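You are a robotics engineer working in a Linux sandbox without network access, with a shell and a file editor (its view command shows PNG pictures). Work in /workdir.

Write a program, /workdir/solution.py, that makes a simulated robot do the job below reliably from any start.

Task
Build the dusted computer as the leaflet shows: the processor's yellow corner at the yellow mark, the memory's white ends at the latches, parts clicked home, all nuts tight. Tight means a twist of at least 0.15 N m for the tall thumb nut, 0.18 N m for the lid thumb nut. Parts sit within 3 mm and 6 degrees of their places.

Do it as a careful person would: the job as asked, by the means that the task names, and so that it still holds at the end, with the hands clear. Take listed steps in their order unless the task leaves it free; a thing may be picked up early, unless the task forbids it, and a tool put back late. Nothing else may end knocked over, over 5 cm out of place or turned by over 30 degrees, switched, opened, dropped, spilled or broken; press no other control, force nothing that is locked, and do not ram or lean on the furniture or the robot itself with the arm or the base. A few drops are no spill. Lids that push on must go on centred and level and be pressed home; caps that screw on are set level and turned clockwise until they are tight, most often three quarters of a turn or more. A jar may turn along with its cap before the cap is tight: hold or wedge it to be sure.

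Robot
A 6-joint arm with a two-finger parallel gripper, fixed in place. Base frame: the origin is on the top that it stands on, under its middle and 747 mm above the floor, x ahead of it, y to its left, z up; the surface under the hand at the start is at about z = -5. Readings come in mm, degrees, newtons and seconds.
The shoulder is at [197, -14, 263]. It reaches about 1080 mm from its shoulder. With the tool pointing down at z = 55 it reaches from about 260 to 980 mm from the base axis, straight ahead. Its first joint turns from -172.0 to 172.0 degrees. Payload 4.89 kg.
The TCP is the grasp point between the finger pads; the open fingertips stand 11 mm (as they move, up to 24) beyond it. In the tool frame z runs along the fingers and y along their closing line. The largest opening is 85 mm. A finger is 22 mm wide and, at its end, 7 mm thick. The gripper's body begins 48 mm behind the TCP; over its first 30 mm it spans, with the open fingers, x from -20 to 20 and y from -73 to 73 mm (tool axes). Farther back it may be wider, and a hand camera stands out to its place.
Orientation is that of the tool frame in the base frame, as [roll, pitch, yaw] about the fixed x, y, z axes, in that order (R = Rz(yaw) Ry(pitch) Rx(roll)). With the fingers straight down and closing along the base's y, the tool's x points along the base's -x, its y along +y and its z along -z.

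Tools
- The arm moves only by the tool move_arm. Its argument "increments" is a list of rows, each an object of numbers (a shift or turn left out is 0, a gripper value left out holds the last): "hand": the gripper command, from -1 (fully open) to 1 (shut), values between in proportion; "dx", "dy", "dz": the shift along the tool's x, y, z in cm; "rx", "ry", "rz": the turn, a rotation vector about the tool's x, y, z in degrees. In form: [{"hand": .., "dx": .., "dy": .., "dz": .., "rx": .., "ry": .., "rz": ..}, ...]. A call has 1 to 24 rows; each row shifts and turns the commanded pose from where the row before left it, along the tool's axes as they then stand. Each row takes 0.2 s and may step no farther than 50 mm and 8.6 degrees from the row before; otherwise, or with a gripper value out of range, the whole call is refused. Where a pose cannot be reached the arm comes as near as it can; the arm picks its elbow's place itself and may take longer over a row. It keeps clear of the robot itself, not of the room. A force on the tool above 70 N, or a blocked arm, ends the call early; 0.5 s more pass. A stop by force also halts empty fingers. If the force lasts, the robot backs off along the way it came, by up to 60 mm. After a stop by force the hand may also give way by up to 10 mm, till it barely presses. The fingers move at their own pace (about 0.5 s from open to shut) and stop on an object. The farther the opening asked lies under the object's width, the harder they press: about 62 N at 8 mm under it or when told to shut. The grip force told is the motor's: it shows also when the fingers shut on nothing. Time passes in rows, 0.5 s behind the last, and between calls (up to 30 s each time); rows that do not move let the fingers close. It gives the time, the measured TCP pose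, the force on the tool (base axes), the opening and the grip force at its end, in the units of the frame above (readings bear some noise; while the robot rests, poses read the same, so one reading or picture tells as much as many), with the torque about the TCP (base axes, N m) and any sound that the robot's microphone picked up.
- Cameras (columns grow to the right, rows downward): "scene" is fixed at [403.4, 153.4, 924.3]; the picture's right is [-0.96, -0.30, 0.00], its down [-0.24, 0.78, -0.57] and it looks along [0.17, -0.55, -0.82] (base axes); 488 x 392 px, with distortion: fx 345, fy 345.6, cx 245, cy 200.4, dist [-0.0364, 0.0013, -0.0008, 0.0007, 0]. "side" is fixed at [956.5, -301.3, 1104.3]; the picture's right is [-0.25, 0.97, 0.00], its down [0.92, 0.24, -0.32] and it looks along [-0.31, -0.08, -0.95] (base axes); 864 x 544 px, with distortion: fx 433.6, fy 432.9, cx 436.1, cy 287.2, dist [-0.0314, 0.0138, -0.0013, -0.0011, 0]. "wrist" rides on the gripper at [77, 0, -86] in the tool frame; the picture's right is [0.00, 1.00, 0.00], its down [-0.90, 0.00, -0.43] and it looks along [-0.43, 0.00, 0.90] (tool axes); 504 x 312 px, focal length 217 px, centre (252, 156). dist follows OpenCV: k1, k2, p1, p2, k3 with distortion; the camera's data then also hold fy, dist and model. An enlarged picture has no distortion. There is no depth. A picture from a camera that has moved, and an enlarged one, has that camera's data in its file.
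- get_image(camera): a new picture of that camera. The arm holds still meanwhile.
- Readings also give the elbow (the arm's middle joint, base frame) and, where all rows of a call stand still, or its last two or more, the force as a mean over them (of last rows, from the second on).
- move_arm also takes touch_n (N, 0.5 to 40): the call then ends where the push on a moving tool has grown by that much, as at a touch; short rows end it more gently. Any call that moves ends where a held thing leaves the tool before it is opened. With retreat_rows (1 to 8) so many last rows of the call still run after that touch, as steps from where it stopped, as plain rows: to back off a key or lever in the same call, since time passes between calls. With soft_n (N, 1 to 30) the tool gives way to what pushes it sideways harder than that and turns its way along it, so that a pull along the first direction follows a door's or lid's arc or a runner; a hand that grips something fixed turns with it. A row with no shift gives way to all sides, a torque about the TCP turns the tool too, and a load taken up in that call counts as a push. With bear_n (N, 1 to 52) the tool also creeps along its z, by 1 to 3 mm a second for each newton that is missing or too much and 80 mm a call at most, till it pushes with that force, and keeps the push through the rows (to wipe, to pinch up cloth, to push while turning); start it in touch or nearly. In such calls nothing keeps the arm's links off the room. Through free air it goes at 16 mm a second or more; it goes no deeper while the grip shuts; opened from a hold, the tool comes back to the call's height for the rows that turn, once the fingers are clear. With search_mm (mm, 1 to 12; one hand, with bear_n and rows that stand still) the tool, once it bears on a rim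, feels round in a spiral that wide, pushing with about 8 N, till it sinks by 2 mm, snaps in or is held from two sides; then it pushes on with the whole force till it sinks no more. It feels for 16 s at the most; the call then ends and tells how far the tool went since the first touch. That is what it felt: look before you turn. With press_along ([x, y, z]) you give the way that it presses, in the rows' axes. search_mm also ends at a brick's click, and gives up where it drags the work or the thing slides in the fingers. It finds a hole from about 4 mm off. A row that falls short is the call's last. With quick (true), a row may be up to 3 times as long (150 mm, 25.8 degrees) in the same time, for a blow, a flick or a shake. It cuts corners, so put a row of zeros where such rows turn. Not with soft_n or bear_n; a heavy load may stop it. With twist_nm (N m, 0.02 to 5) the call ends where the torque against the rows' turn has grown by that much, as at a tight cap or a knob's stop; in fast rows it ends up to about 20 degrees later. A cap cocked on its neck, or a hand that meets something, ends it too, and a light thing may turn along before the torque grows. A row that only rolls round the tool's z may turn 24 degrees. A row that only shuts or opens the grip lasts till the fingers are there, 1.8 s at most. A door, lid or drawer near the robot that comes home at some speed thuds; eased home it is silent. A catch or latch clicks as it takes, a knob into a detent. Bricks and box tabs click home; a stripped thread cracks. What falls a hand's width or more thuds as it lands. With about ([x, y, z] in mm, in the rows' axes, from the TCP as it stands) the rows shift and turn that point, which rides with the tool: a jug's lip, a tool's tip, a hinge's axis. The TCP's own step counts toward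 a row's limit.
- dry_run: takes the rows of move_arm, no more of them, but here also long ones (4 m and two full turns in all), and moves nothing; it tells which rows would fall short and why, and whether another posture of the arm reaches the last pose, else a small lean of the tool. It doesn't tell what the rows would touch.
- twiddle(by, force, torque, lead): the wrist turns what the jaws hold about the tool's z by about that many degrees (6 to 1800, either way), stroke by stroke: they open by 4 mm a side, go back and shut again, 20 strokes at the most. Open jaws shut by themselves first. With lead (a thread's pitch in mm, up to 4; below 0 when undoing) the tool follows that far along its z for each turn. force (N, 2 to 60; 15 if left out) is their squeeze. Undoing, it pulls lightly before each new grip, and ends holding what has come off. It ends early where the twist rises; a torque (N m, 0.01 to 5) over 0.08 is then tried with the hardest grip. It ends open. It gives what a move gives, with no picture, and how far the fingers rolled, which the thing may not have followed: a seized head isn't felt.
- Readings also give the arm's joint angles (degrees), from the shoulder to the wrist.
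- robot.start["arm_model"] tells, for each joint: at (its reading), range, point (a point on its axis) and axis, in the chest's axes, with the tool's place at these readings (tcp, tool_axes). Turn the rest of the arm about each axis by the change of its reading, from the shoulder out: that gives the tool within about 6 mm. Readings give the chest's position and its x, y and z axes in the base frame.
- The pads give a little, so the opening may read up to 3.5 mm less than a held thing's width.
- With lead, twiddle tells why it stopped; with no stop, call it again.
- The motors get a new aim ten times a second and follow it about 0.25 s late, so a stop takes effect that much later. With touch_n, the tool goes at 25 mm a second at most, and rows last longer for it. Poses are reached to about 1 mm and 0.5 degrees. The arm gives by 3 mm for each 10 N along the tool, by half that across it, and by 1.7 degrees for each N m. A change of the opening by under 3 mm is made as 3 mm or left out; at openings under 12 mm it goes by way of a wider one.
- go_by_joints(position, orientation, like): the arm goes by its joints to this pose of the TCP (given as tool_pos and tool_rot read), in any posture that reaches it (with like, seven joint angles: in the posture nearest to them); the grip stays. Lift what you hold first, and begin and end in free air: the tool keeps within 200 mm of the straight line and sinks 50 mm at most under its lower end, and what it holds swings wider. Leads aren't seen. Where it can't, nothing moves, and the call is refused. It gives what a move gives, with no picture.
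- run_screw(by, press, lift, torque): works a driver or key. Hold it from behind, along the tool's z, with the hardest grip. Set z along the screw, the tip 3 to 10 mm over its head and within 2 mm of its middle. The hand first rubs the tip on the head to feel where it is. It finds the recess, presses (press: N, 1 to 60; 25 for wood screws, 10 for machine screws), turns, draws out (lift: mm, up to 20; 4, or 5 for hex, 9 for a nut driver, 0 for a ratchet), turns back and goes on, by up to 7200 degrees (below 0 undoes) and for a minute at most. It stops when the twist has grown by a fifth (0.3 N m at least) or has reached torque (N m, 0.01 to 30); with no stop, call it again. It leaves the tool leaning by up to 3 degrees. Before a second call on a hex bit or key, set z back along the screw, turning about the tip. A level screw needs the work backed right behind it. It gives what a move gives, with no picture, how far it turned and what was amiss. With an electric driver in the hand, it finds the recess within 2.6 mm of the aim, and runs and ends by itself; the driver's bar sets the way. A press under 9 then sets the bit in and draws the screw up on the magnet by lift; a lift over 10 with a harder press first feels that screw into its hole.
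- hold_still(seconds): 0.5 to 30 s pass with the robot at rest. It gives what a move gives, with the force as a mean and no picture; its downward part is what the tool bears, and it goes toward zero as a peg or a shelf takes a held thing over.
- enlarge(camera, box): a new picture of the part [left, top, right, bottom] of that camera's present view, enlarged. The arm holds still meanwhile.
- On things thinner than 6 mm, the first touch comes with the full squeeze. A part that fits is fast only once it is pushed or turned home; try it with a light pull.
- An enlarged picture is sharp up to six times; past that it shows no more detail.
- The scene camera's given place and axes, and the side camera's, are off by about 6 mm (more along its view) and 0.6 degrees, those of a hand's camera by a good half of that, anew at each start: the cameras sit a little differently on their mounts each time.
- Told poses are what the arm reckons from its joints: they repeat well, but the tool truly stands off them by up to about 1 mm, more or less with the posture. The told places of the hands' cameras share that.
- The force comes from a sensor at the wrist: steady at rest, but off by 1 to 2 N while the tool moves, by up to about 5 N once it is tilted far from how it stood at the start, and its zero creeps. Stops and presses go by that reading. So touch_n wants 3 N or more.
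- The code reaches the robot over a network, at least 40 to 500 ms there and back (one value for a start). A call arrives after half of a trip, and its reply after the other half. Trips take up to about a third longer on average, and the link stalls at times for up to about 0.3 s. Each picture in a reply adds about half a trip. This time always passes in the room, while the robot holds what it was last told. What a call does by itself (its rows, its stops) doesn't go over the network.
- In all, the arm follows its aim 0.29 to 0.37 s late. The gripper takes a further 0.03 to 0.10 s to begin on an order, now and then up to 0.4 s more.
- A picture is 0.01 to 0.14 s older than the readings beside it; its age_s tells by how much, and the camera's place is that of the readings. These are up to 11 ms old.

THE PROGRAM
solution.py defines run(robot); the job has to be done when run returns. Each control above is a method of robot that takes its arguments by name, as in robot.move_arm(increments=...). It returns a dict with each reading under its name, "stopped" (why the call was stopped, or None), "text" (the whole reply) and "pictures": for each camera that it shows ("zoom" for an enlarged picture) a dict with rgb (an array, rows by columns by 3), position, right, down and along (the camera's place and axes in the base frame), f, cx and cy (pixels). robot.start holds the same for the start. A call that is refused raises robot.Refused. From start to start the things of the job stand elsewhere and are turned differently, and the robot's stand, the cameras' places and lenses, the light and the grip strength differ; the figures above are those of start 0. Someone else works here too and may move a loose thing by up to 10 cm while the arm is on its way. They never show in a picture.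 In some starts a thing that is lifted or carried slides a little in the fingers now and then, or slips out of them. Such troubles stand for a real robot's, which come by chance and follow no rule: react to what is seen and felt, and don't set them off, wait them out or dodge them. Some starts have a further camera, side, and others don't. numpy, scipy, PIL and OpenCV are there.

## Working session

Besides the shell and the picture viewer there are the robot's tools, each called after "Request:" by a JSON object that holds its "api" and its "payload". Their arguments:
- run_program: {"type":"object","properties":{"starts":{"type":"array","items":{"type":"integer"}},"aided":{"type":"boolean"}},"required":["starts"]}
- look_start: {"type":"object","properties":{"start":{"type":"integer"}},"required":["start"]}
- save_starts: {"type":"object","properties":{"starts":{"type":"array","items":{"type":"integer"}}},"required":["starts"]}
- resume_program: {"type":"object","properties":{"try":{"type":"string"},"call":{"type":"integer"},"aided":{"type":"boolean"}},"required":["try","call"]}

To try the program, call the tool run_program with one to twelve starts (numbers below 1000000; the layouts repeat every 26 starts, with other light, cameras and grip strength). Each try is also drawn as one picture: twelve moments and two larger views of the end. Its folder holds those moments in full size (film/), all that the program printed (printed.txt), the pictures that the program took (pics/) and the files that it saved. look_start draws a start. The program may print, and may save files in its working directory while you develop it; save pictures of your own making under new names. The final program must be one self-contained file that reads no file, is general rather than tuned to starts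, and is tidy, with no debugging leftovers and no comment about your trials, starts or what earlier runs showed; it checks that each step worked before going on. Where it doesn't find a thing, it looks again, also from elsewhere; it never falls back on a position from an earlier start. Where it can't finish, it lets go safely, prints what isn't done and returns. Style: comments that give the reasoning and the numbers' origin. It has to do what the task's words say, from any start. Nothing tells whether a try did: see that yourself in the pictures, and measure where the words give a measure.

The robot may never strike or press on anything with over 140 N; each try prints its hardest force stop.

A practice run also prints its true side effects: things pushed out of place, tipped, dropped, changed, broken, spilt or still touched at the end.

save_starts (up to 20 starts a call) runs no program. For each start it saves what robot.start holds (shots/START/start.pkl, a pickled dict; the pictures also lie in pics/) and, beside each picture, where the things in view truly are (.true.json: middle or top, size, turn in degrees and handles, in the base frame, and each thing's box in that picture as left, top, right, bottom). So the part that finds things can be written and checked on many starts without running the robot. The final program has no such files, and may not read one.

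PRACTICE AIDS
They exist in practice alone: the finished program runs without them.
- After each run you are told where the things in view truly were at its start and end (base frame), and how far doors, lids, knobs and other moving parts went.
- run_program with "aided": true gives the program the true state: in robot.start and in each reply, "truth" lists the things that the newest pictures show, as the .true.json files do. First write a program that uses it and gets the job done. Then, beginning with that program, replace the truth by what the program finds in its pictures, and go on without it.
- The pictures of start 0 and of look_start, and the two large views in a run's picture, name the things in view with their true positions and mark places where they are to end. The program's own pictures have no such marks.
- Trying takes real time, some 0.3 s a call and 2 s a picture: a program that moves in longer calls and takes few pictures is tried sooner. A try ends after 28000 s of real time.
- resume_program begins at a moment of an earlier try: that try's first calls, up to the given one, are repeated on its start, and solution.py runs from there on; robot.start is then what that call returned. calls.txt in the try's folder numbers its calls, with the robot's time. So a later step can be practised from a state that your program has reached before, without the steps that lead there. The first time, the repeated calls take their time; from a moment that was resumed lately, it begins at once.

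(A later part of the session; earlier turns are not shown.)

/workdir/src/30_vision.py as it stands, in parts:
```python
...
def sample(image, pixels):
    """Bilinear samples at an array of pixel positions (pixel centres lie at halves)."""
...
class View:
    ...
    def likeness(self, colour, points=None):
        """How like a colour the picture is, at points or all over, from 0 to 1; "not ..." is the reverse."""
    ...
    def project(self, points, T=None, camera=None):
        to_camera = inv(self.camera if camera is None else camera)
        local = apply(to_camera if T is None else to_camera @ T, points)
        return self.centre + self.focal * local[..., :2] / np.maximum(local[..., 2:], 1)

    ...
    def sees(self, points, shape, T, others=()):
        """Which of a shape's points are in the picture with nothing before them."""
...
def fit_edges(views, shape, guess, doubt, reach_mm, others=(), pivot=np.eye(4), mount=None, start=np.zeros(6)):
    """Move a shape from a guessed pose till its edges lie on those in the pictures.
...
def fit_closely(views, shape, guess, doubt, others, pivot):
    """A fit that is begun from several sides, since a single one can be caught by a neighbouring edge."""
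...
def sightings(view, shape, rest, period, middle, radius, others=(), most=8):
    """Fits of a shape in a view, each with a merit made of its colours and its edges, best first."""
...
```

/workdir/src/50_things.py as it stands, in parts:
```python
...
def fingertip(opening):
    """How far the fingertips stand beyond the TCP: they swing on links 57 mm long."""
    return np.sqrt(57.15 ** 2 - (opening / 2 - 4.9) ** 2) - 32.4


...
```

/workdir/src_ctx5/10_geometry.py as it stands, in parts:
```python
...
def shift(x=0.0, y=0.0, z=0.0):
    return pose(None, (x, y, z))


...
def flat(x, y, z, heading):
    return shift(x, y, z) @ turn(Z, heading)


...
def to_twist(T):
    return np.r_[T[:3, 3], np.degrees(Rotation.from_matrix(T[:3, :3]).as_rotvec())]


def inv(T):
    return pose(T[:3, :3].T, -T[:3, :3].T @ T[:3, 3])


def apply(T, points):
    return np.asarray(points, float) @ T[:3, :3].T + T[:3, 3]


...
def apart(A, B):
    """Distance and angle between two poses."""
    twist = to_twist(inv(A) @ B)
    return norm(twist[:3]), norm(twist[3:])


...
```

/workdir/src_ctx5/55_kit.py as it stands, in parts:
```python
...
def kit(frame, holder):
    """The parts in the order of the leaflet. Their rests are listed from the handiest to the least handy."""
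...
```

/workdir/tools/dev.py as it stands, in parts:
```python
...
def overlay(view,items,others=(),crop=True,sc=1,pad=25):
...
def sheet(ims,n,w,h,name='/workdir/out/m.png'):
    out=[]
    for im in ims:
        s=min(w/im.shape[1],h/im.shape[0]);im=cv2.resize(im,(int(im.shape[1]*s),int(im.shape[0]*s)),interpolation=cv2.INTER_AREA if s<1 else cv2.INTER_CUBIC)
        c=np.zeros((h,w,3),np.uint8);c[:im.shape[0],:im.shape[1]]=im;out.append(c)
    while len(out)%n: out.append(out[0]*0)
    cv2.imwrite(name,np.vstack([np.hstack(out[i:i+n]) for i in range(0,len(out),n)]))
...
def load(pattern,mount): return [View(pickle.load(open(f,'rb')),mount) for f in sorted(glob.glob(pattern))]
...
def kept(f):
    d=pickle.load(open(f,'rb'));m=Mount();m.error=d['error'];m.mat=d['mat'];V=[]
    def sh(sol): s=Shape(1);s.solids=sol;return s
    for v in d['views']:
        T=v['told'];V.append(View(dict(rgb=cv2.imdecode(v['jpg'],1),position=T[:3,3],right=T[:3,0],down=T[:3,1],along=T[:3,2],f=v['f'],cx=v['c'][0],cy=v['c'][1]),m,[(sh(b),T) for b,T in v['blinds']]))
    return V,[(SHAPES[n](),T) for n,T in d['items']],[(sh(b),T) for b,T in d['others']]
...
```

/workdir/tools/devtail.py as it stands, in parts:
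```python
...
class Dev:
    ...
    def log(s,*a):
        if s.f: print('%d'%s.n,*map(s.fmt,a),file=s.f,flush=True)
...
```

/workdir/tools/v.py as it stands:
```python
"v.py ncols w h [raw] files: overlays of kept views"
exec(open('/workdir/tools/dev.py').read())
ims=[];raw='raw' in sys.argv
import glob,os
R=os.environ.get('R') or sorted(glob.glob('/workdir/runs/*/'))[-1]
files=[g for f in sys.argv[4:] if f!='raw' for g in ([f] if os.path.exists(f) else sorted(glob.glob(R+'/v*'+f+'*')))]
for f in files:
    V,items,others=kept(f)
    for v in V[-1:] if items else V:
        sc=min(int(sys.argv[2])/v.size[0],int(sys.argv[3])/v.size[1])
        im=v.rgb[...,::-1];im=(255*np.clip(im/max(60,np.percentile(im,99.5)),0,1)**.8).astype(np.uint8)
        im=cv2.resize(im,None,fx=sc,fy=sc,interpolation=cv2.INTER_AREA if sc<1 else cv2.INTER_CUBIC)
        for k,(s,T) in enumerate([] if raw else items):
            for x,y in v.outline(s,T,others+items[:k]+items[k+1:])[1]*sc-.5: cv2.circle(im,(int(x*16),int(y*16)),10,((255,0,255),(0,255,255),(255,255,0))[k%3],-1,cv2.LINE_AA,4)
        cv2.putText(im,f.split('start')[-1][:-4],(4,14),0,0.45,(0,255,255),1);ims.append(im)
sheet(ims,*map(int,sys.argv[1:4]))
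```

```bash
cd /workdir && W=170 tools/tr 028_start37 392 12 0 | tail -11; W=200 tools/tr 028_start52 878 9 3; W=200 tools/tr 028_start46 573 8 0;  R=runs/028_start37 python3 tools/v.py 2 900 560 0028_survey 0095_survey
```

```text
682 m 3 t626 <-63.8 69.3 65.5|-165.6 -12.2 146.3> F [-0.5 -0.5 -0.8] w 48.0 0
683 m 3 t627 <-63.2 69.8 65.3|-165.6 -12.2 146.3> F [-0.5 -0.1 -0.7] w 48.0 0.1
684 m 6 touch_n=5 t629 <-63.2 70.3 44.9|-166.2 -12.1 146.5> F [-0.7 -0.3 3.1] w 48.0 0.2
685 m 3 t631 <-63.2 70.1 45.1|-165.9 -12.2 146.5> F [-0.8 1.1 5.7] w 48.0 0.9
686 m 3 t632 <-63.0 70.4 44.8|-166.1 -12.3 146.6> F [-2.5 3.3 8.4] w 48.4 1.4
687 m 3 t634 <-63.4 70.3 44.8|-166.2 -11.8 146.7> F [-1.5 3.7 10.1] w 48.4 2.0
688 m 3 t635 <-63.3 70.2 45.1|-165.7 -12.2 146.2> F [-1.9 5.2 12.4] w 48.4 2.2
689 m 3 t636 <-63.2 70.0 45.1|-165.9 -12.4 146.3> F [-3.5 7.5 14.7] w 48.4 3.4
690 m 3 t638 <-63.2 70.0 44.7|-166.3 -12.2 146.8> F [-1.6 8.5 16.3] w 48.8 4.2
691 m 3 t639 <-63.2 70.1 44.6|-166.4 -12.2 146.8> F [-1.8 8.5 18.0] w 48.8 4.2
692 m 3 t641 <-63.2 70.4 44.6|-166.3 -12.2 146.5> F [-2.1 8.6 18.2] w 48.8 4.3
1073 m 2 t1531 <120.1 89.8 121.6|-179.9 -0.3 -64.8> F [-0.1 0.3 0.3] w 26.0 52.0
1073 twist 0.44
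1074 m 2 t1533 <120.1 89.6 121.6|-179.9 -0.3 -74.6> F [-0.8 0.6 0.2] w 26.0 51.6
1074 twist 0.61
1075 m 1 t1534 <120.1 89.6 121.6|-179.9 -0.3 -75.9> F [-0.1 0.6 0.4] w 40.0 0.1
1076 m 7 touch_n=5 t1537 <119.7 89.6 171.7|-179.9 -0.3 -75.9> F [-0.2 0 -0.4] w 40.0 0.1
1077 m 1 t1538 <119.7 89.6 171.5|-179.9 -0.3 -75.9> F [0 0 -0.2] w 85.3 0.1
1078 m 1 t1540 <119.8 89.7 171.4|-179.9 -0.3 -75.9> F [-0.2 0.3 -0.3] w 40.0 0.1
1079 m 24 t1546 <-92.0 -41.1 170.6|179.6 -0.4 112.1> F [0.3 0.6 0.1] w 40.0 0
1080 TROUBLE lid nut a move was refused (row 1 steps farther than a row can; nothing moved)
1081 m 1 t1547 <-92.0 -41.1 170.5|179.7 -0.3 111.9> F [0.2 0.1 0.2] w 85.3 0
1082 m 7 t1550 <-41.7 -67.3 169.3|-179.6 -19.8 154.6> F [-1.2 0.6 -1.6] w 85.3 0
656 height 0 -0.72
657 m 1 t791 <76.5 296.4 24.0|-179.7 -0.5 -63.3> F [-0.6 0 -0.2] w 46.7 0
658 m 7 touch_n=5 t794 <76.1 295.8 74.0|-179.8 -0.5 -63.3> F [0 0.6 -0.3] w 46.7 0.2
659 m 1 t795 <76.2 295.8 74.1|-179.7 -0.5 -63.3> F [0.1 0.2 -1.0] w 85.3 0.1
659 way 89.68 <0 18.7 36.4|180.0 -40.0 -90.0> <421.2 -15.6 -4.1|0 0 150.0>
660 m 18 t800 <92.8 304.0 93.4|-179.6 49.9 26.9> F [-0.1 -1.4 0.5] w 85.3 0.1
662 refit power module <430.5 -30.9 0.4|90.0 0 -149.6> sup 0.93 301 merit 0.84 err [0.36 -0.34 -0.56] by [-0.42 0.05 0.3 0.01 0 0.37]
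662 TROUBLE power module there is less room beside it than there seemed to be
```

View /workdir/out/m.png

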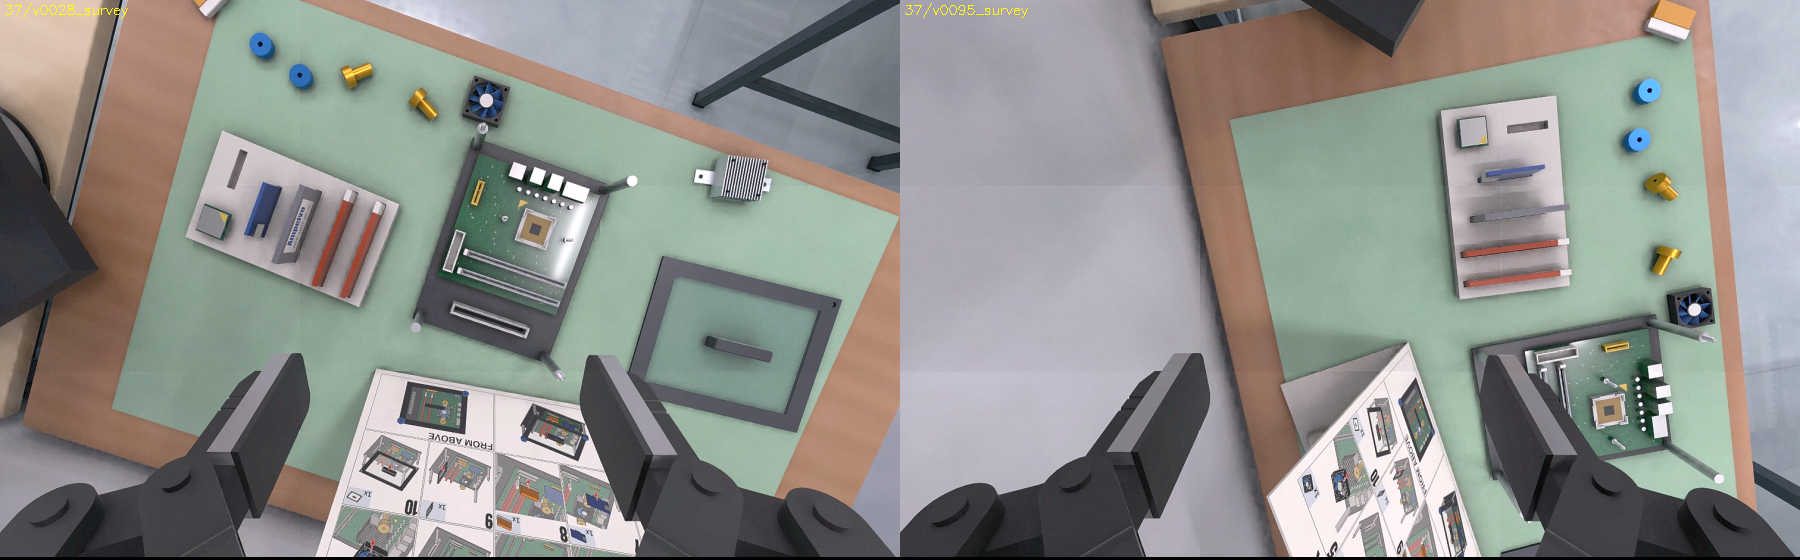

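```bash
cd /workdir && cat src/35_search.py; sed -n '/^def processor_shape/,$p' src/50_things.py
```

```text
# ------------------------------------------------------------------ search
# A part that has fallen may lie any way up on anything. It is found as the pose
# that best covers the colours and edges which the known things leave unexplained.

CELL = 3  # pixels
SHADING = np.float32([0.2, 0.25, 0.5])  # how much a plain surface's hues vary with the light on it
ANYHOW = (4, 4, 4, 8, 8, 8)  # how far a pose from the search may be off


class Clues:
    """What a view tells of where a shape of some colours may be, on a coarse grid of its pixels."""

    def __init__(self, view, colours, others, table):
        self.view, self.eye, self.colours = view, view.camera[:3, 3], colours
        self.size = tuple(view.size[::-1] // CELL)
        self.pixels = CELL * (lattice(*map(range, self.size))[:, ::-1] + 0.5)
        ground = view.on_plane(self.pixels, table.height)
        shares = np.float32([np.zeros(len(ground))] + [
            share for shape, T in [*view.blinds, *others]
            for share in shape.crossings(apply(inv(T), ground), apply(inv(T), self.eye), 0)])
        self.heights = table.height + shares.max(0) * (self.eye[2] - table.height)  # nothing lower can show
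        solids, hues = shares.argmax(0), sample(view.hues, self.pixels)[:, :3]
        known = np.maximum(view.likeness("mat", ground), table.inland(ground) < -35)
        for solid in np.unique(solids[solids > 0]):
            # A solid has the colour that most of its pixels have; its rim may be a cell off.
            near = cv2.dilate(np.uint8(solids == solid).reshape(self.size), np.ones((3, 3))).ravel() > 0
            beyond = (hues[near] - np.median(hues[solids == solid], axis=0)) / SHADING
            known[near] = np.maximum(known[near], np.exp(-(beyond ** 2).sum(1)))
        like = np.array([view.likeness(colour, ground) for colour in colours])
        self.evidence = np.float32((like + like.max(0)) / 2 * (1.3 - known) - 0.3)
        self.edges = self.strange_edges(others)

    def strange_edges(self, others):
        """The edges that belong to no known thing, as complex numbers with twice their angle."""
        slopes = cv2.Sobel(self.view.tones, -1, 0, 1) - 1j * cv2.Sobel(self.view.tones, -1, 1, 0)
        edges = (slopes ** 2).sum(2) / 16
        edges /= abs(edges) + (1.5 * FAINT_EDGE) ** 2
        edges = cv2.resize(np.dstack([edges.real, edges.imag]), self.size[::-1], interpolation=cv2.INTER_AREA)
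        weight = np.ones(self.size, np.float32)
        for shape, T in others:
            _, pixels, normals = self.view.outline(shape, T, others)
            half = normals[:, ::-1] * (1, -1) * shape.spacing * self.view.scale(T[:3, 3]) / 2
            cv2.polylines(weight, list(np.int32(np.stack([pixels - half, pixels + half], 1) // CELL)), False, 0.3, 2)
        return edges * weight[..., None]

    def places(self, count, heights):
        """Points between two heights that the colours suggest."""
        weights = np.maximum(cv2.GaussianBlur(self.evidence.max(0).reshape(self.size), (0, 0), 3).ravel(), 0.03) ** 2
        picked = RANDOM.choice(len(weights), count, p=weights / weights.sum())
        return self.view.on_plane(self.pixels[picked], RANDOM.uniform(*heights, (count, 1)))

    def cells(self, points):
        """The cell of each point, and whether the point can show there."""
        pixels = self.view.project(points)
        inside = self.view.inside(pixels, CELL)
        cells = (pixels // CELL @ (1, self.size[1]) * inside).astype(int)
        return cells, inside & (points[..., 2] > self.heights[cells] - 2)

    def cover(self, points, normals, colours):
        """The evidence that each row of surface points covers."""
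        cells, shows = self.cells(points)
        facing = np.maximum(normals @ unit(self.eye - points[:, 0])[..., None], 0)[..., 0]
        return (self.evidence[colours, cells] * facing * shows).mean(1)

    def trace(self, points, tangents, blur):
        """How well each row of edge points runs along the picture's edges, blurred by so many mm."""
        blur = max(0.8, blur * self.view.focal / self.eye[2] / CELL)
        edges = blur * (cv2.GaussianBlur(self.edges, (0, 0), blur) @ np.complex64([1, 1j])).ravel()
        cells, shows = self.cells(points)
        sight, along = (points - self.eye) @ self.view.camera[:3, :3], tangents @ self.view.camera[:3, :3]
        along = (along - sight * (along / sight)[..., 2:]) @ (1, -1j, 0)
        return (np.clip((edges[cells] * along ** 2).real, 0, 0.4) * shows).mean(1)


def climb(clues, shape, turns, heights, freedom, edge_weight):
    """Likely poses of a shape, best first. They begin with some turns and climb by ever smaller random steps.

    freedom tells which of the three shifts and three turns may change.
    """
    skin, normals = shape.skin(90)
    colours = np.argmin([norm(skin[:, None] + 4 * normals[:, None] - shape.spots[colour]).min(1)
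                         for colour in clues[0].colours], axis=0)
    middle, some = skin.mean(0), RANDOM.permutation(len(shape.points))[:70]
    size, brood = norm(skin - middle).mean(), 30
    places = np.vstack([clue.places(len(turns) // len(clues), heights) for clue in clues])
    for step in np.geomspace(0.6, 0.02, 30):  # radians, and shares of the shape's size
        spread, scores = turns.transpose(0, 2, 1), 0
        faces = places[:, None] + (skin - middle) @ spread, normals @ spread, colours
        edges = places[:, None] + (shape.points[some] - middle) @ spread, shape.tangents[some] @ spread
        for clue in clues:
            scores = scores + clue.cover(*faces) + (edge_weight and edge_weight * clue.trace(*edges, step * size / 4))
        best = brood * np.arange(len(scores) // brood) + scores.reshape(-1, brood).argmax(1)
        poses, brood = [pose(turns[k], places[k]) @ shift(*-middle) for k in sorted(best, key=lambda k: -scores[k])], 8
        steps = RANDOM.normal(0, step, (len(best), brood, 6)) * np.linspace(0, 1, brood)[:, None]
        steps = (steps * freedom * (RANDOM.random(steps.shape) < 0.6)).reshape(-1, 6)
        places = np.repeat(places[best], brood, 0) + size * steps[:, :3]
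        turns = Rotation.from_rotvec(steps[:, 3:]).as_matrix() @ np.repeat(turns[best], brood, 0)
    return poses


def distinct(shape, poses, most):
    """The first poses of a list whose silhouettes differ, as told by the moments of the edge points."""
    chosen = {}
    for k, T in enumerate(poses):
        points = apply(T, shape.points)
        moments = np.r_[points.mean(0), 3 * np.cov(points.T).ravel() / shape.extent]
        if len(chosen) < most and all(norm(moments - other) > 3 * len(chosen) for other in chosen.values()):
            chosen[k] = moments
    return [poses[k] for k in chosen]


def locate(views, thing, hunches, others, table, top):
    """The best fit of a thing that may lie anyhow, up to a height; hunches are poses that are worth a try."""
    shape, centre, size = thing.shape, shift(*thing.corners().mean(0)), np.ptp(thing.corners(), axis=0)
    flips = [centre @ turn(X, over) @ turn(Z, angle) @ inv(centre) for over in (0, 180)
             for angle in range(0, thing.period, 90 if abs(size[0] - size[1]) < 2 else 180)]

    def judged(fit):
        # What floats or sinks into something is less likely, and what is mostly hidden fits by chance more easily.
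        points = apply(fit.T, shape.points)
        gap = min(points[:, 2].min() - table.height, *(s.distance(apply(inv(T), points)).min() for s, T in others))
        fit.merit = (fit.support * min(1, fit.count / len(points) / len(views) / 0.45) ** 0.5
                     * (1 + 2 * colour_score(views, shape, fit.T, others)) / 3 * (1 - min(abs(gap), 4) ** 2 / 120))
        return fit

    def best_from(guesses):
        return best_of(judged(fit_edges(views, shape, guess, ANYHOW, 3, others, centre)) for guess in guesses)

    colours = [colour for colour in shape.spots if not colour.startswith("not")]
    clues, best = [Clues(view, colours, others, table) for view in views], best_from(hunches)
    count = 600 * len(views)
    for tilted, edge_weight in ((0, 1), (1, 0), (1, 1), (1, 3), (1, 0.3)):
        if best.merit > 0.72:
            break
        turns = Rotation.random(count, RANDOM).as_matrix() if tilted else np.array([
            (turn(Z, RANDOM.uniform(0, 360)) @ thing.rests[k // 30 % len(thing.rests)])[:3, :3] for k in range(count)])
        poses = climb(clues, shape, turns, (table.height, top), (1, 1, 1, tilted, tilted, 1), edge_weight)
        fit = best_from(distinct(shape, poses, 8))
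        fit = best_from(fit.T @ flip for flip in flips)
        DEV.log("round", tilted, edge_weight, fit.T, fit.support, fit.merit)
        if fit.merit > best.merit:
            best = best_of([fit, judged(fit_closely(views, shape, fit.T, ANYHOW, others, centre))])
    return best
def processor_shape():
    s = Shape(1)
    s.box(0, 0, 37.5, 37.5, 0, 1.6)
    s.box(0, 0, 32.8, 32.8, 1.6, 4.2)
    s.line((-15.8, -4.5, 4.4), (-4.5, -15.8, 4.4))
    s.spot("gold", (-13, -13, 4.7), (-13.5, -10, 4.7), (-10, -13.5, 4.7))
    s.spot("pale", (0, 0, 4.7), (12, 12, 4.7), (12, -12, 4.7), (-12, 12, 4.7))
    s.spot("green", *lattice((-17.8, 17.8), (-10, 10), (1.9,)), *lattice((-10, 10), (-17.8, 17.8), (1.9,)),
           *lattice((-10, 10), (-10, 10), (0,)))
    return s


def sink_shape():
    s = Shape(1.2)
    s.box(0, 0, 51.8, 52, 0, 24.1)
    s.box(0, 0, 17.9, 103.4, 0, 2.9)
    for y in (-44, 44):
        s.ring(0, y, 2.77, 2.9)
    for i, j in CORNERS:
        s.rod(20 * i, 20 * j, 1.55, 24.1, 28.8)
    s.spot("striped", *lattice((-20, 0, 20), (-20, 0, 20), (24.1,)))
    s.spot("pale", *lattice((-6, 6), (-49, -43, -37, 37, 43, 49), (3,)))
    s.beside("not striped", *lattice((-25, 25), (-45, 45), (0,)), *lattice((-42, 42), (-15, 15), (12,)))
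    return s


def fan_shape():
    s = Shape(1.2)
    s.box(0, 0, 49.9, 49.9, 0, 13.8)
    s.ring(0, 0, 22.5, 13.8)
    s.ring(0, 0, 8.5, 13.8)
    for i, j in CORNERS:
        s.ring(20 * i, 20 * j, 2, 13.8)
    s.spot("pale", (0, 0, 14), *lattice((-4.5, 4.5), (-4.5, 4.5), (14,)))
    s.spot("not pale", *lattice((-12, 12), (-6, 6), (14,)), *lattice((-6, 6), (-12, 12), (14,)))
    s.spot("dark", *lattice((-22, 22), (-15, 15, -22, 22), (14,)), *lattice((-15, 15), (-22, 22), (14,)))
    s.beside("not dark", *lattice((-31, 31), (-10, 0, 10), (7,)), *lattice((-10, 0, 10), (-31, 31), (7,)))
    return s


def tall_nut_shape():
    s = Shape(1)
    s.rod(0, 0, 12.45, 26, 36.9)
    s.rod(0, 0, 7, 0, 26)
    s.ring(0, 0, 2.2, 0)
    s.ring(0, 0, 2.2, 36.9)
    s.spot("gold", *lattice((3,), (-4.5, 0, 4.5), (2, 10, 20)), *lattice((3,), (-10, 0, 10), (28, 35)))
    s.beside("not gold", *lattice((0,), (-11, 11), (2, 9, 16)), *lattice((0,), (-5, 5), (-6, 45)),
           *lattice((0,), (-17, 17), (31,)))
    return s


def lid_nut_shape():
    s = Shape(1)
    s.rod(0, 0, 14, 4.2, 15)
    s.solid(0, 0, 16, 16, 0, 4.2, True)
    s.ring(0, 0, 8, 0)
    s.ring(0, 0, 3.2, 0)
    s.ring(0, 0, 3.2, 15)
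    s.spot("blue", *lattice((-7, 7), (-7, 7), (15,)), (10, 0, 15), (-10, 0, 15), (0, 10, 15), (0, -10, 15))
    s.beside("not blue", *lattice((-16, 16), (-16, 16), (6,)), (22, 0, 6), (-22, 0, 6), (0, 22, 6), (0, -22, 6))
    return s


def memory_shape():
    s = Shape(4)
    s.box(0, 0, 7.1, 133, 7.5, 34)
    s.solid(0, 0, 1.6, 133, 0, 7.5)  # contacts
    s.rect(0, 0, 1.6, 133, 0)
    s.loop([(-3.55, -52.3, 11), (-3.55, -52.3, 34), (3.55, -52.3, 34), (3.55, -52.3, 11)])  # rim of the white end
    s.spot("red", *lattice((0,), (-46, -20, 10, 40, 56, 62), (34,)), *lattice((-3.5, 3.5), (-40, 10, 60), (25,)))
    s.spot("gold", *lattice((-0.8, 0.8), (-40, 0, 40), (4,)))
    s.spot("pale", (0, -57, 34), (0, -62, 34), (3.5, -59, 25), (-3.5, -59, 25))
    return s


def card_shape():
    s = Shape(2.5)
    s.box(0, 0, 69.5, 4.9, 8, 49.7)
    s.box(-26, 0, 17.8, 11.7, 26, 42.2)  # port
    s.box(0, 0, 25, 1.6, 0, 8)
    s.spot("gold", *lattice((-9, 1, 9), (-0.8, 0.8), (4,)))
    s.spot("blue", *lattice((-28, 0, 28), (0,), (49.7,)), *lattice((0, 26), (-2.5, 2.5), (20, 34)))
    s.spot("grey", *lattice((-30, -22), (-5.9, 5.9), (34,)), *lattice((-26,), (-4.3, 4.3), (42.2,)))
    return s


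def power_shape():
    s = Shape(1)
    s.box(0, 0, 51.1, 8.4, 0, 12)
    s.box(0, 0, 48, 10, 12, 35.9)
    s.spot("orange", *lattice((-19, 0, 19), (-5, 5), (17, 31)), (-15, 0, 36), (15, 0, 36))
    s.spot("grey", *lattice((-20, 0, 20), (-4.2, 4.2), (6,)))
    s.beside("not orange", (0, 0, 45), (0, 0, -9), (32, 0, 24), (-32, 0, 24))
    return s


def drive_shape():
    s = Shape(3)
    s.box(0, 0, 7, 99.8, 0, 69.9)
    for x in (-3.5, 3.5):
        s.loop([(x, -35, 27.6), (x, 35, 27.6), (x, 35, 63.7), (x, -35, 63.7)])  # label
    s.spot("grey", *lattice((0,), (-40, 0, 40), (70,)), *lattice((-3.5, 3.5), (-43, 43), (20, 60)))
    s.spot("pale", *lattice((-3.5, 3.5), (-31, 31), (44, 60)))
    return s


def lid_shape():
    s = Shape(2.5)
    for z in (0, 4):
        s.rect(0, 0, 259.5, 199.5, z)
    s.rect(0, 0, 211.8, 156, 4)  # window
    s.box(0, 0, 78, 15, 4.5, 26.5)  # handle
    for k in (-1, 1):
        s.solid(117.83 * k, 0, 23.85, 199.5, 0, 4)
        s.solid(0, 88.87 * k, 259.5, 21.75, 0, 4)
        s.ring(120 * k, 90 * k, 3.8, 4)
    s.spot("dark", *lattice((0, -28, 28), (0,), (26.5,)), *lattice((-118, 118), (-60, 0, 60), (4,)),
           *lattice((-100, -50, 0, 50, 100), (-89, 89), (4,)))
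    s.beside("not dark", *lattice((-80, 0, 80), (-55, 55), (4,)))
    return s


def lid_bulk():
    s = lid_shape()
    s.solid(0, 0, 212, 156, 0, 4)  # the pane, which does not show
    return s


def fingertip(opening):
    """How far the fingertips stand beyond the TCP: they swing on links 57 mm long."""
    return np.sqrt(57.15 ** 2 - (opening / 2 - 4.9) ** 2) - 32.4


def finger_links(opening):
    """One finger's links as (from, to) in the tool's y and z, with their half width in x."""
    knuckle = np.array([opening / 2 + 7.5, fingertip(opening) - 43])
    joint = knuckle + (17.5, -7)
    return ((knuckle, np.array([13, -77]), 19.5), (knuckle, joint, 14),
            (joint, np.array([60, -65 - opening / 4]), 13))


def hand_shape(opening):
    """The fingers as the hand's camera sees them, in the tool frame."""
    s = Shape(1)
    tip = fingertip(opening)
    for side in (-1, 1):
        s.solid(0, side * (opening / 2 + 3.6), 22, 7.2, tip - 37.5, tip)
        s.solid(0, side * (opening / 2 + 10.5), 15, 7.5, tip - 40, tip - 5.5)
        for a, b, half_width in finger_links(opening):
            for y, z in np.linspace(a, b, 2 + int(norm(b - a) / 15)):
                s.solid(0, side * y, 2 * half_width, 17, z - 9, z + 9)
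    return s


@lru_cache(maxsize=None)
def hand_balls(opening):
    """The hand as balls (x, y, z, radius) in the tool frame."""
    tip = fingertip(opening)
    finger = [lattice((-11, 11), opening / 2 + np.array([0, 7]), tip - np.array([0, 10, 20]), (0,)),  # its edges
              lattice((-7.5, 0, 7.5), (opening / 2 + 3.5,), tip - np.arange(3.5, 38, 7.5), (3.5,)),
              lattice((-3.5, 3.5), (opening / 2 + 10.5,), tip - np.arange(10, 38, 8), (3.5,))]
    for a, b, half_width in finger_links(opening):
        for y, z in np.linspace(a, b, 2 + int(norm(b - a) / 12)):
            finger.append(lattice((7 - half_width, half_width - 7), (y,), (z,), (7,)))
    finger = np.vstack(finger)
    body = [lattice((0,), (-26, 0, 26), (-80, -95), (17,)), lattice((0,), (-12, 12), (-63,), (16,)),
            lattice((0,), (0,), (-122, -145), (42,)), lattice((-42,), (-9, 9), (-95, -108), (18,)),
            [(81, 0, -97, 22), (55, 0, -112, 10)]]  # palm, motor, its side box, camera on its bracket
    return np.vstack([finger, finger * (1, -1, 1, 1), *body])
```

```bash
cd /workdir && cat > /tmp/a.py <<'E'
exec(open('/workdir/tools/dev.py').read())
r='028_start37';P=kit(None,None)[8];s=P.shape;ims=[]
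st=pickle.load(open(sorted(glob.glob(f'/workdir/runs/{r}/state*'))[0],'rb'))
T=flat(427,36,st['height'],-169)@P.usual
for f in sorted(glob.glob(f'/workdir/runs/{r}/*survey*'))[1:]:
    v=kept(f)[0][0];v.mat=np.log(np.float32(st['mat'])+4);v.mount.error=st['error']
    if v.sees(s.points,s,T).mean()<.3: continue
    F=sightings(v,s,P.usual,360,st['T'][0][:3,3],680,most=6)
    g=fit_edges([v],s,T,(6,6,.05,.02,.02,10),4,(),inv(P.usual))
    print(f[-16:],[(round(x.merit,2),round(apart(x.T,T)[0])) for x in F[:3]],round(g.support,2),[(c,v.likeness(c,apply(g.T,p)).mean().round(1)) for c,p in (s.spots|s.surround).items()],sample(v.hues,v.project(np.array([[0,5,24],[0,0,48.]]),g.T))[:,:3].ravel())
    ims.append(overlay(v,[(s,g.T)],sc=2))
sheet(ims,6,300,260)
E
python3 /tmp/a.py
```

```text
v0039_survey.pkl [(np.float64(0.21), 476), (np.float64(0.2), 519), (np.float64(0.2), 493)] 0.92 [('orange', np.float32(0.7)), ('grey', np.float32(1.0)), ('not orange', np.float32(0.7))] [ 0.39 -0.66 -0.15  0.4  -0.65 -0.15]
v0062_survey.pkl [(np.float64(0.63), 1), (np.float64(0.22), 490), (np.float64(0.19), 481)] 0.92 [('orange', np.float32(0.8)), ('grey', np.float32(1.0)), ('not orange', np.float32(0.9))] [ 0.4  -0.68 -0.04  0.31 -0.15 -0.09]
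v0073_survey.pkl [(np.float64(0.34), 6), (np.float64(0.24), 6), (np.float64(0.14), 31)] 0.87 [('orange', np.float32(0.8)), ('grey', np.float32(1.0)), ('not orange', np.float32(0.9))] [ 0.4  -0.58 -0.    0.3  -0.1  -0.07]
v0095_survey.pkl [(np.float64(0.87), 1), (np.float64(0.3), 8), (np.float64(0.22), 487)] 0.88 [('orange', np.float32(0.8)), ('grey', np.float32(1.0)), ('not orange', np.float32(1.0))] [ 0.41 -0.59 -0.07  0.28 -0.1  -0.17]
v0117_survey.pkl [(np.float64(0.86), 1), (np.float64(0.63), 4), (np.float64(0.38), 3)] 0.93 [('orange', np.float32(1.0)), ('grey', np.float32(1.0)), ('not orange', np.float32(0.8))] [ 0.43 -0.83 -0.11  0.34 -0.19 -0.16]
v0128_survey.pkl [(np.float64(0.92), 1), (np.float64(0.67), 4), (np.float64(0.4), 17)] 0.98 [('orange', np.float32(1.0)), ('grey', np.float32(1.0)), ('not orange', np.float32(0.8))] [ 0.44 -0.84 -0.23  0.35 -0.19 -0.29]
v0139_survey.pkl [(np.float64(0.89), 0), (np.float64(0.4), 3), (np.float64(0.23), 5)] 0.98 [('orange', np.float32(1.0)), ('grey', np.float32(1.0)), ('not orange', np.float32(0.8))] [ 0.46 -0.88 -0.29  0.35 -0.18 -0.28]
v0150_survey.pkl [(np.float64(0.89), 0), (np.float64(0.65), 4), (np.float64(0.26), 507)] 0.98 [('orange', np.float32(1.0)), ('grey', np.float32(1.0)), ('not orange', np.float32(0.8))] [ 0.43 -0.85 -0.16  0.33 -0.21 -0.19]
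v0216_survey.pkl [(np.float64(0.23), 490), (np.float64(0.19), 530), (np.float64(0.16), 508)] 0.97 [('orange', np.float32(0.8)), ('grey', np.float32(1.0)), ('not orange', np.float32(0.9))] [ 0.4  -0.68 -0.08  0.28 -0.15 -0.2 ]
v0227_survey.pkl [(np.float64(0.18), 528), (np.float64(0.18), 484), (np.float64(0.17), 529)] 0.94 [('orange', np.float32(0.7)), ('grey', np.float32(1.0)), ('not orange', np.float32(0.7))] [ 0.4  -0.67 -0.15  0.41 -0.69 -0.16]
v0238_survey.pkl [(np.float64(0.7), 1), (np.float64(0.2), 7), (np.float64(0.18), 494)] 0.95 [('orange', np.float32(0.7)), ('grey', np.float32(1.0)), ('not orange', np.float32(1.0))] [ 0.4  -0.67 -0.06  0.29 -0.15 -0.09]
```

```bash
cd /workdir && cat > /tmp/a.py <<'E'
exec(open('/workdir/tools/dev.py').read())
ims=[]
for n in ('0310','0318','0333'):
    V,items,others=kept(f'runs/028_start37/v{n}_seat.pkl');s,T=items[0];tool=V[0].blinds[0][1]
    pads=inv(T)@tool@shift(z=fingertip(35.2)-5)
    for d in ((0.4,.3,.03,.02,.03,.2),(3,1.5,3,.02,.5,.2),(3,1.5,1,.02,.5,.2),(3,1.5,3,2,2,.2),(5,1.5,5,.02,5,.2)):
        f=fit_closely(V,s,T,d,others,pads);print(n,d,round(f.support,2),to_twist(inv(T@pads)@f.T@pads),(f.T-T)[:3,3])
        if d[2]==3 and d[3]<1: ims.append(overlay(V[0],[(s,f.T)],sc=1.5,pad=60))
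sheet(ims,3,620,480)
E
python3 /tmp/a.py
```

```text
0310 (0.4, 0.3, 0.03, 0.02, 0.03, 0.2) 0.53 [ 0.05 -0.02 -0.    0.   -0.   -0.18] [-0.03 -0.04  0.01]
0310 (3, 1.5, 3, 0.02, 0.5, 0.2) 0.56 [-3.06  0.65  3.6   0.   -0.18 -0.06] [ 1.2   1.97 -4.18]
0310 (3, 1.5, 1, 0.02, 0.5, 0.2) 0.52 [ 0.26  0.01 -0.28  0.    0.23 -0.09] [-0.17 -0.13  0.32]
0310 (3, 1.5, 3, 2, 2, 0.2) 0.84 [-1.12  1.12  2.03  5.31  0.56 -0.2 ] [ 0.02  0.84 -2.24]
0310 (5, 1.5, 5, 0.02, 5, 0.2) 0.53 [-0.28  0.03 -0.59  0.    0.6  -0.02] [0.23 0.25 0.47]
0318 (0.4, 0.3, 0.03, 0.02, 0.03, 0.2) 0.7 [ 0.03 -0.03  0.01  0.    0.   -0.27] [-0.02 -0.03  0.  ]
0318 (3, 1.5, 3, 0.02, 0.5, 0.2) 0.71 [ 0.01 -0.   -0.05  0.    0.58 -0.06] [-0.05 -0.04  0.02]
0318 (3, 1.5, 1, 0.02, 0.5, 0.2) 0.71 [ 0.01 -0.   -0.05  0.    0.58 -0.06] [-0.05 -0.04  0.02]
0318 (3, 1.5, 3, 2, 2, 0.2) 0.92 [-0.71  0.42  0.42  5.23  0.16 -0.14] [ 0.49  0.33 -0.54]
0318 (5, 1.5, 5, 0.02, 5, 0.2) 0.67 [ 0.11  0.02 -0.26  0.    0.95 -0.01] [-0.13 -0.09  0.23]
0333 (0.4, 0.3, 0.03, 0.02, 0.03, 0.2) 0.67 [-0.1  -0.04 -0.    0.   -0.   -0.28] [ 0.08  0.05 -0.02]
0333 (3, 1.5, 3, 0.02, 0.5, 0.2) 0.67 [-0.5  -0.03 -0.08  0.    0.05 -0.23] [ 0.38  0.32 -0.04]
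0333 (3, 1.5, 1, 0.02, 0.5, 0.2) 0.68 [-0.43 -0.04  0.02  0.    0.11 -0.26] [ 0.31  0.26 -0.12]
0333 (3, 1.5, 3, 2, 2, 0.2) 0.91 [-0.56  0.42  0.46  4.64 -0.18 -0.11] [ 0.37  0.29 -0.54]
0333 (5, 1.5, 5, 0.02, 5, 0.2) 0.66 [-0.25  0.02 -0.31  0.    1.22 -0.12] [0.11 0.13 0.18]
```

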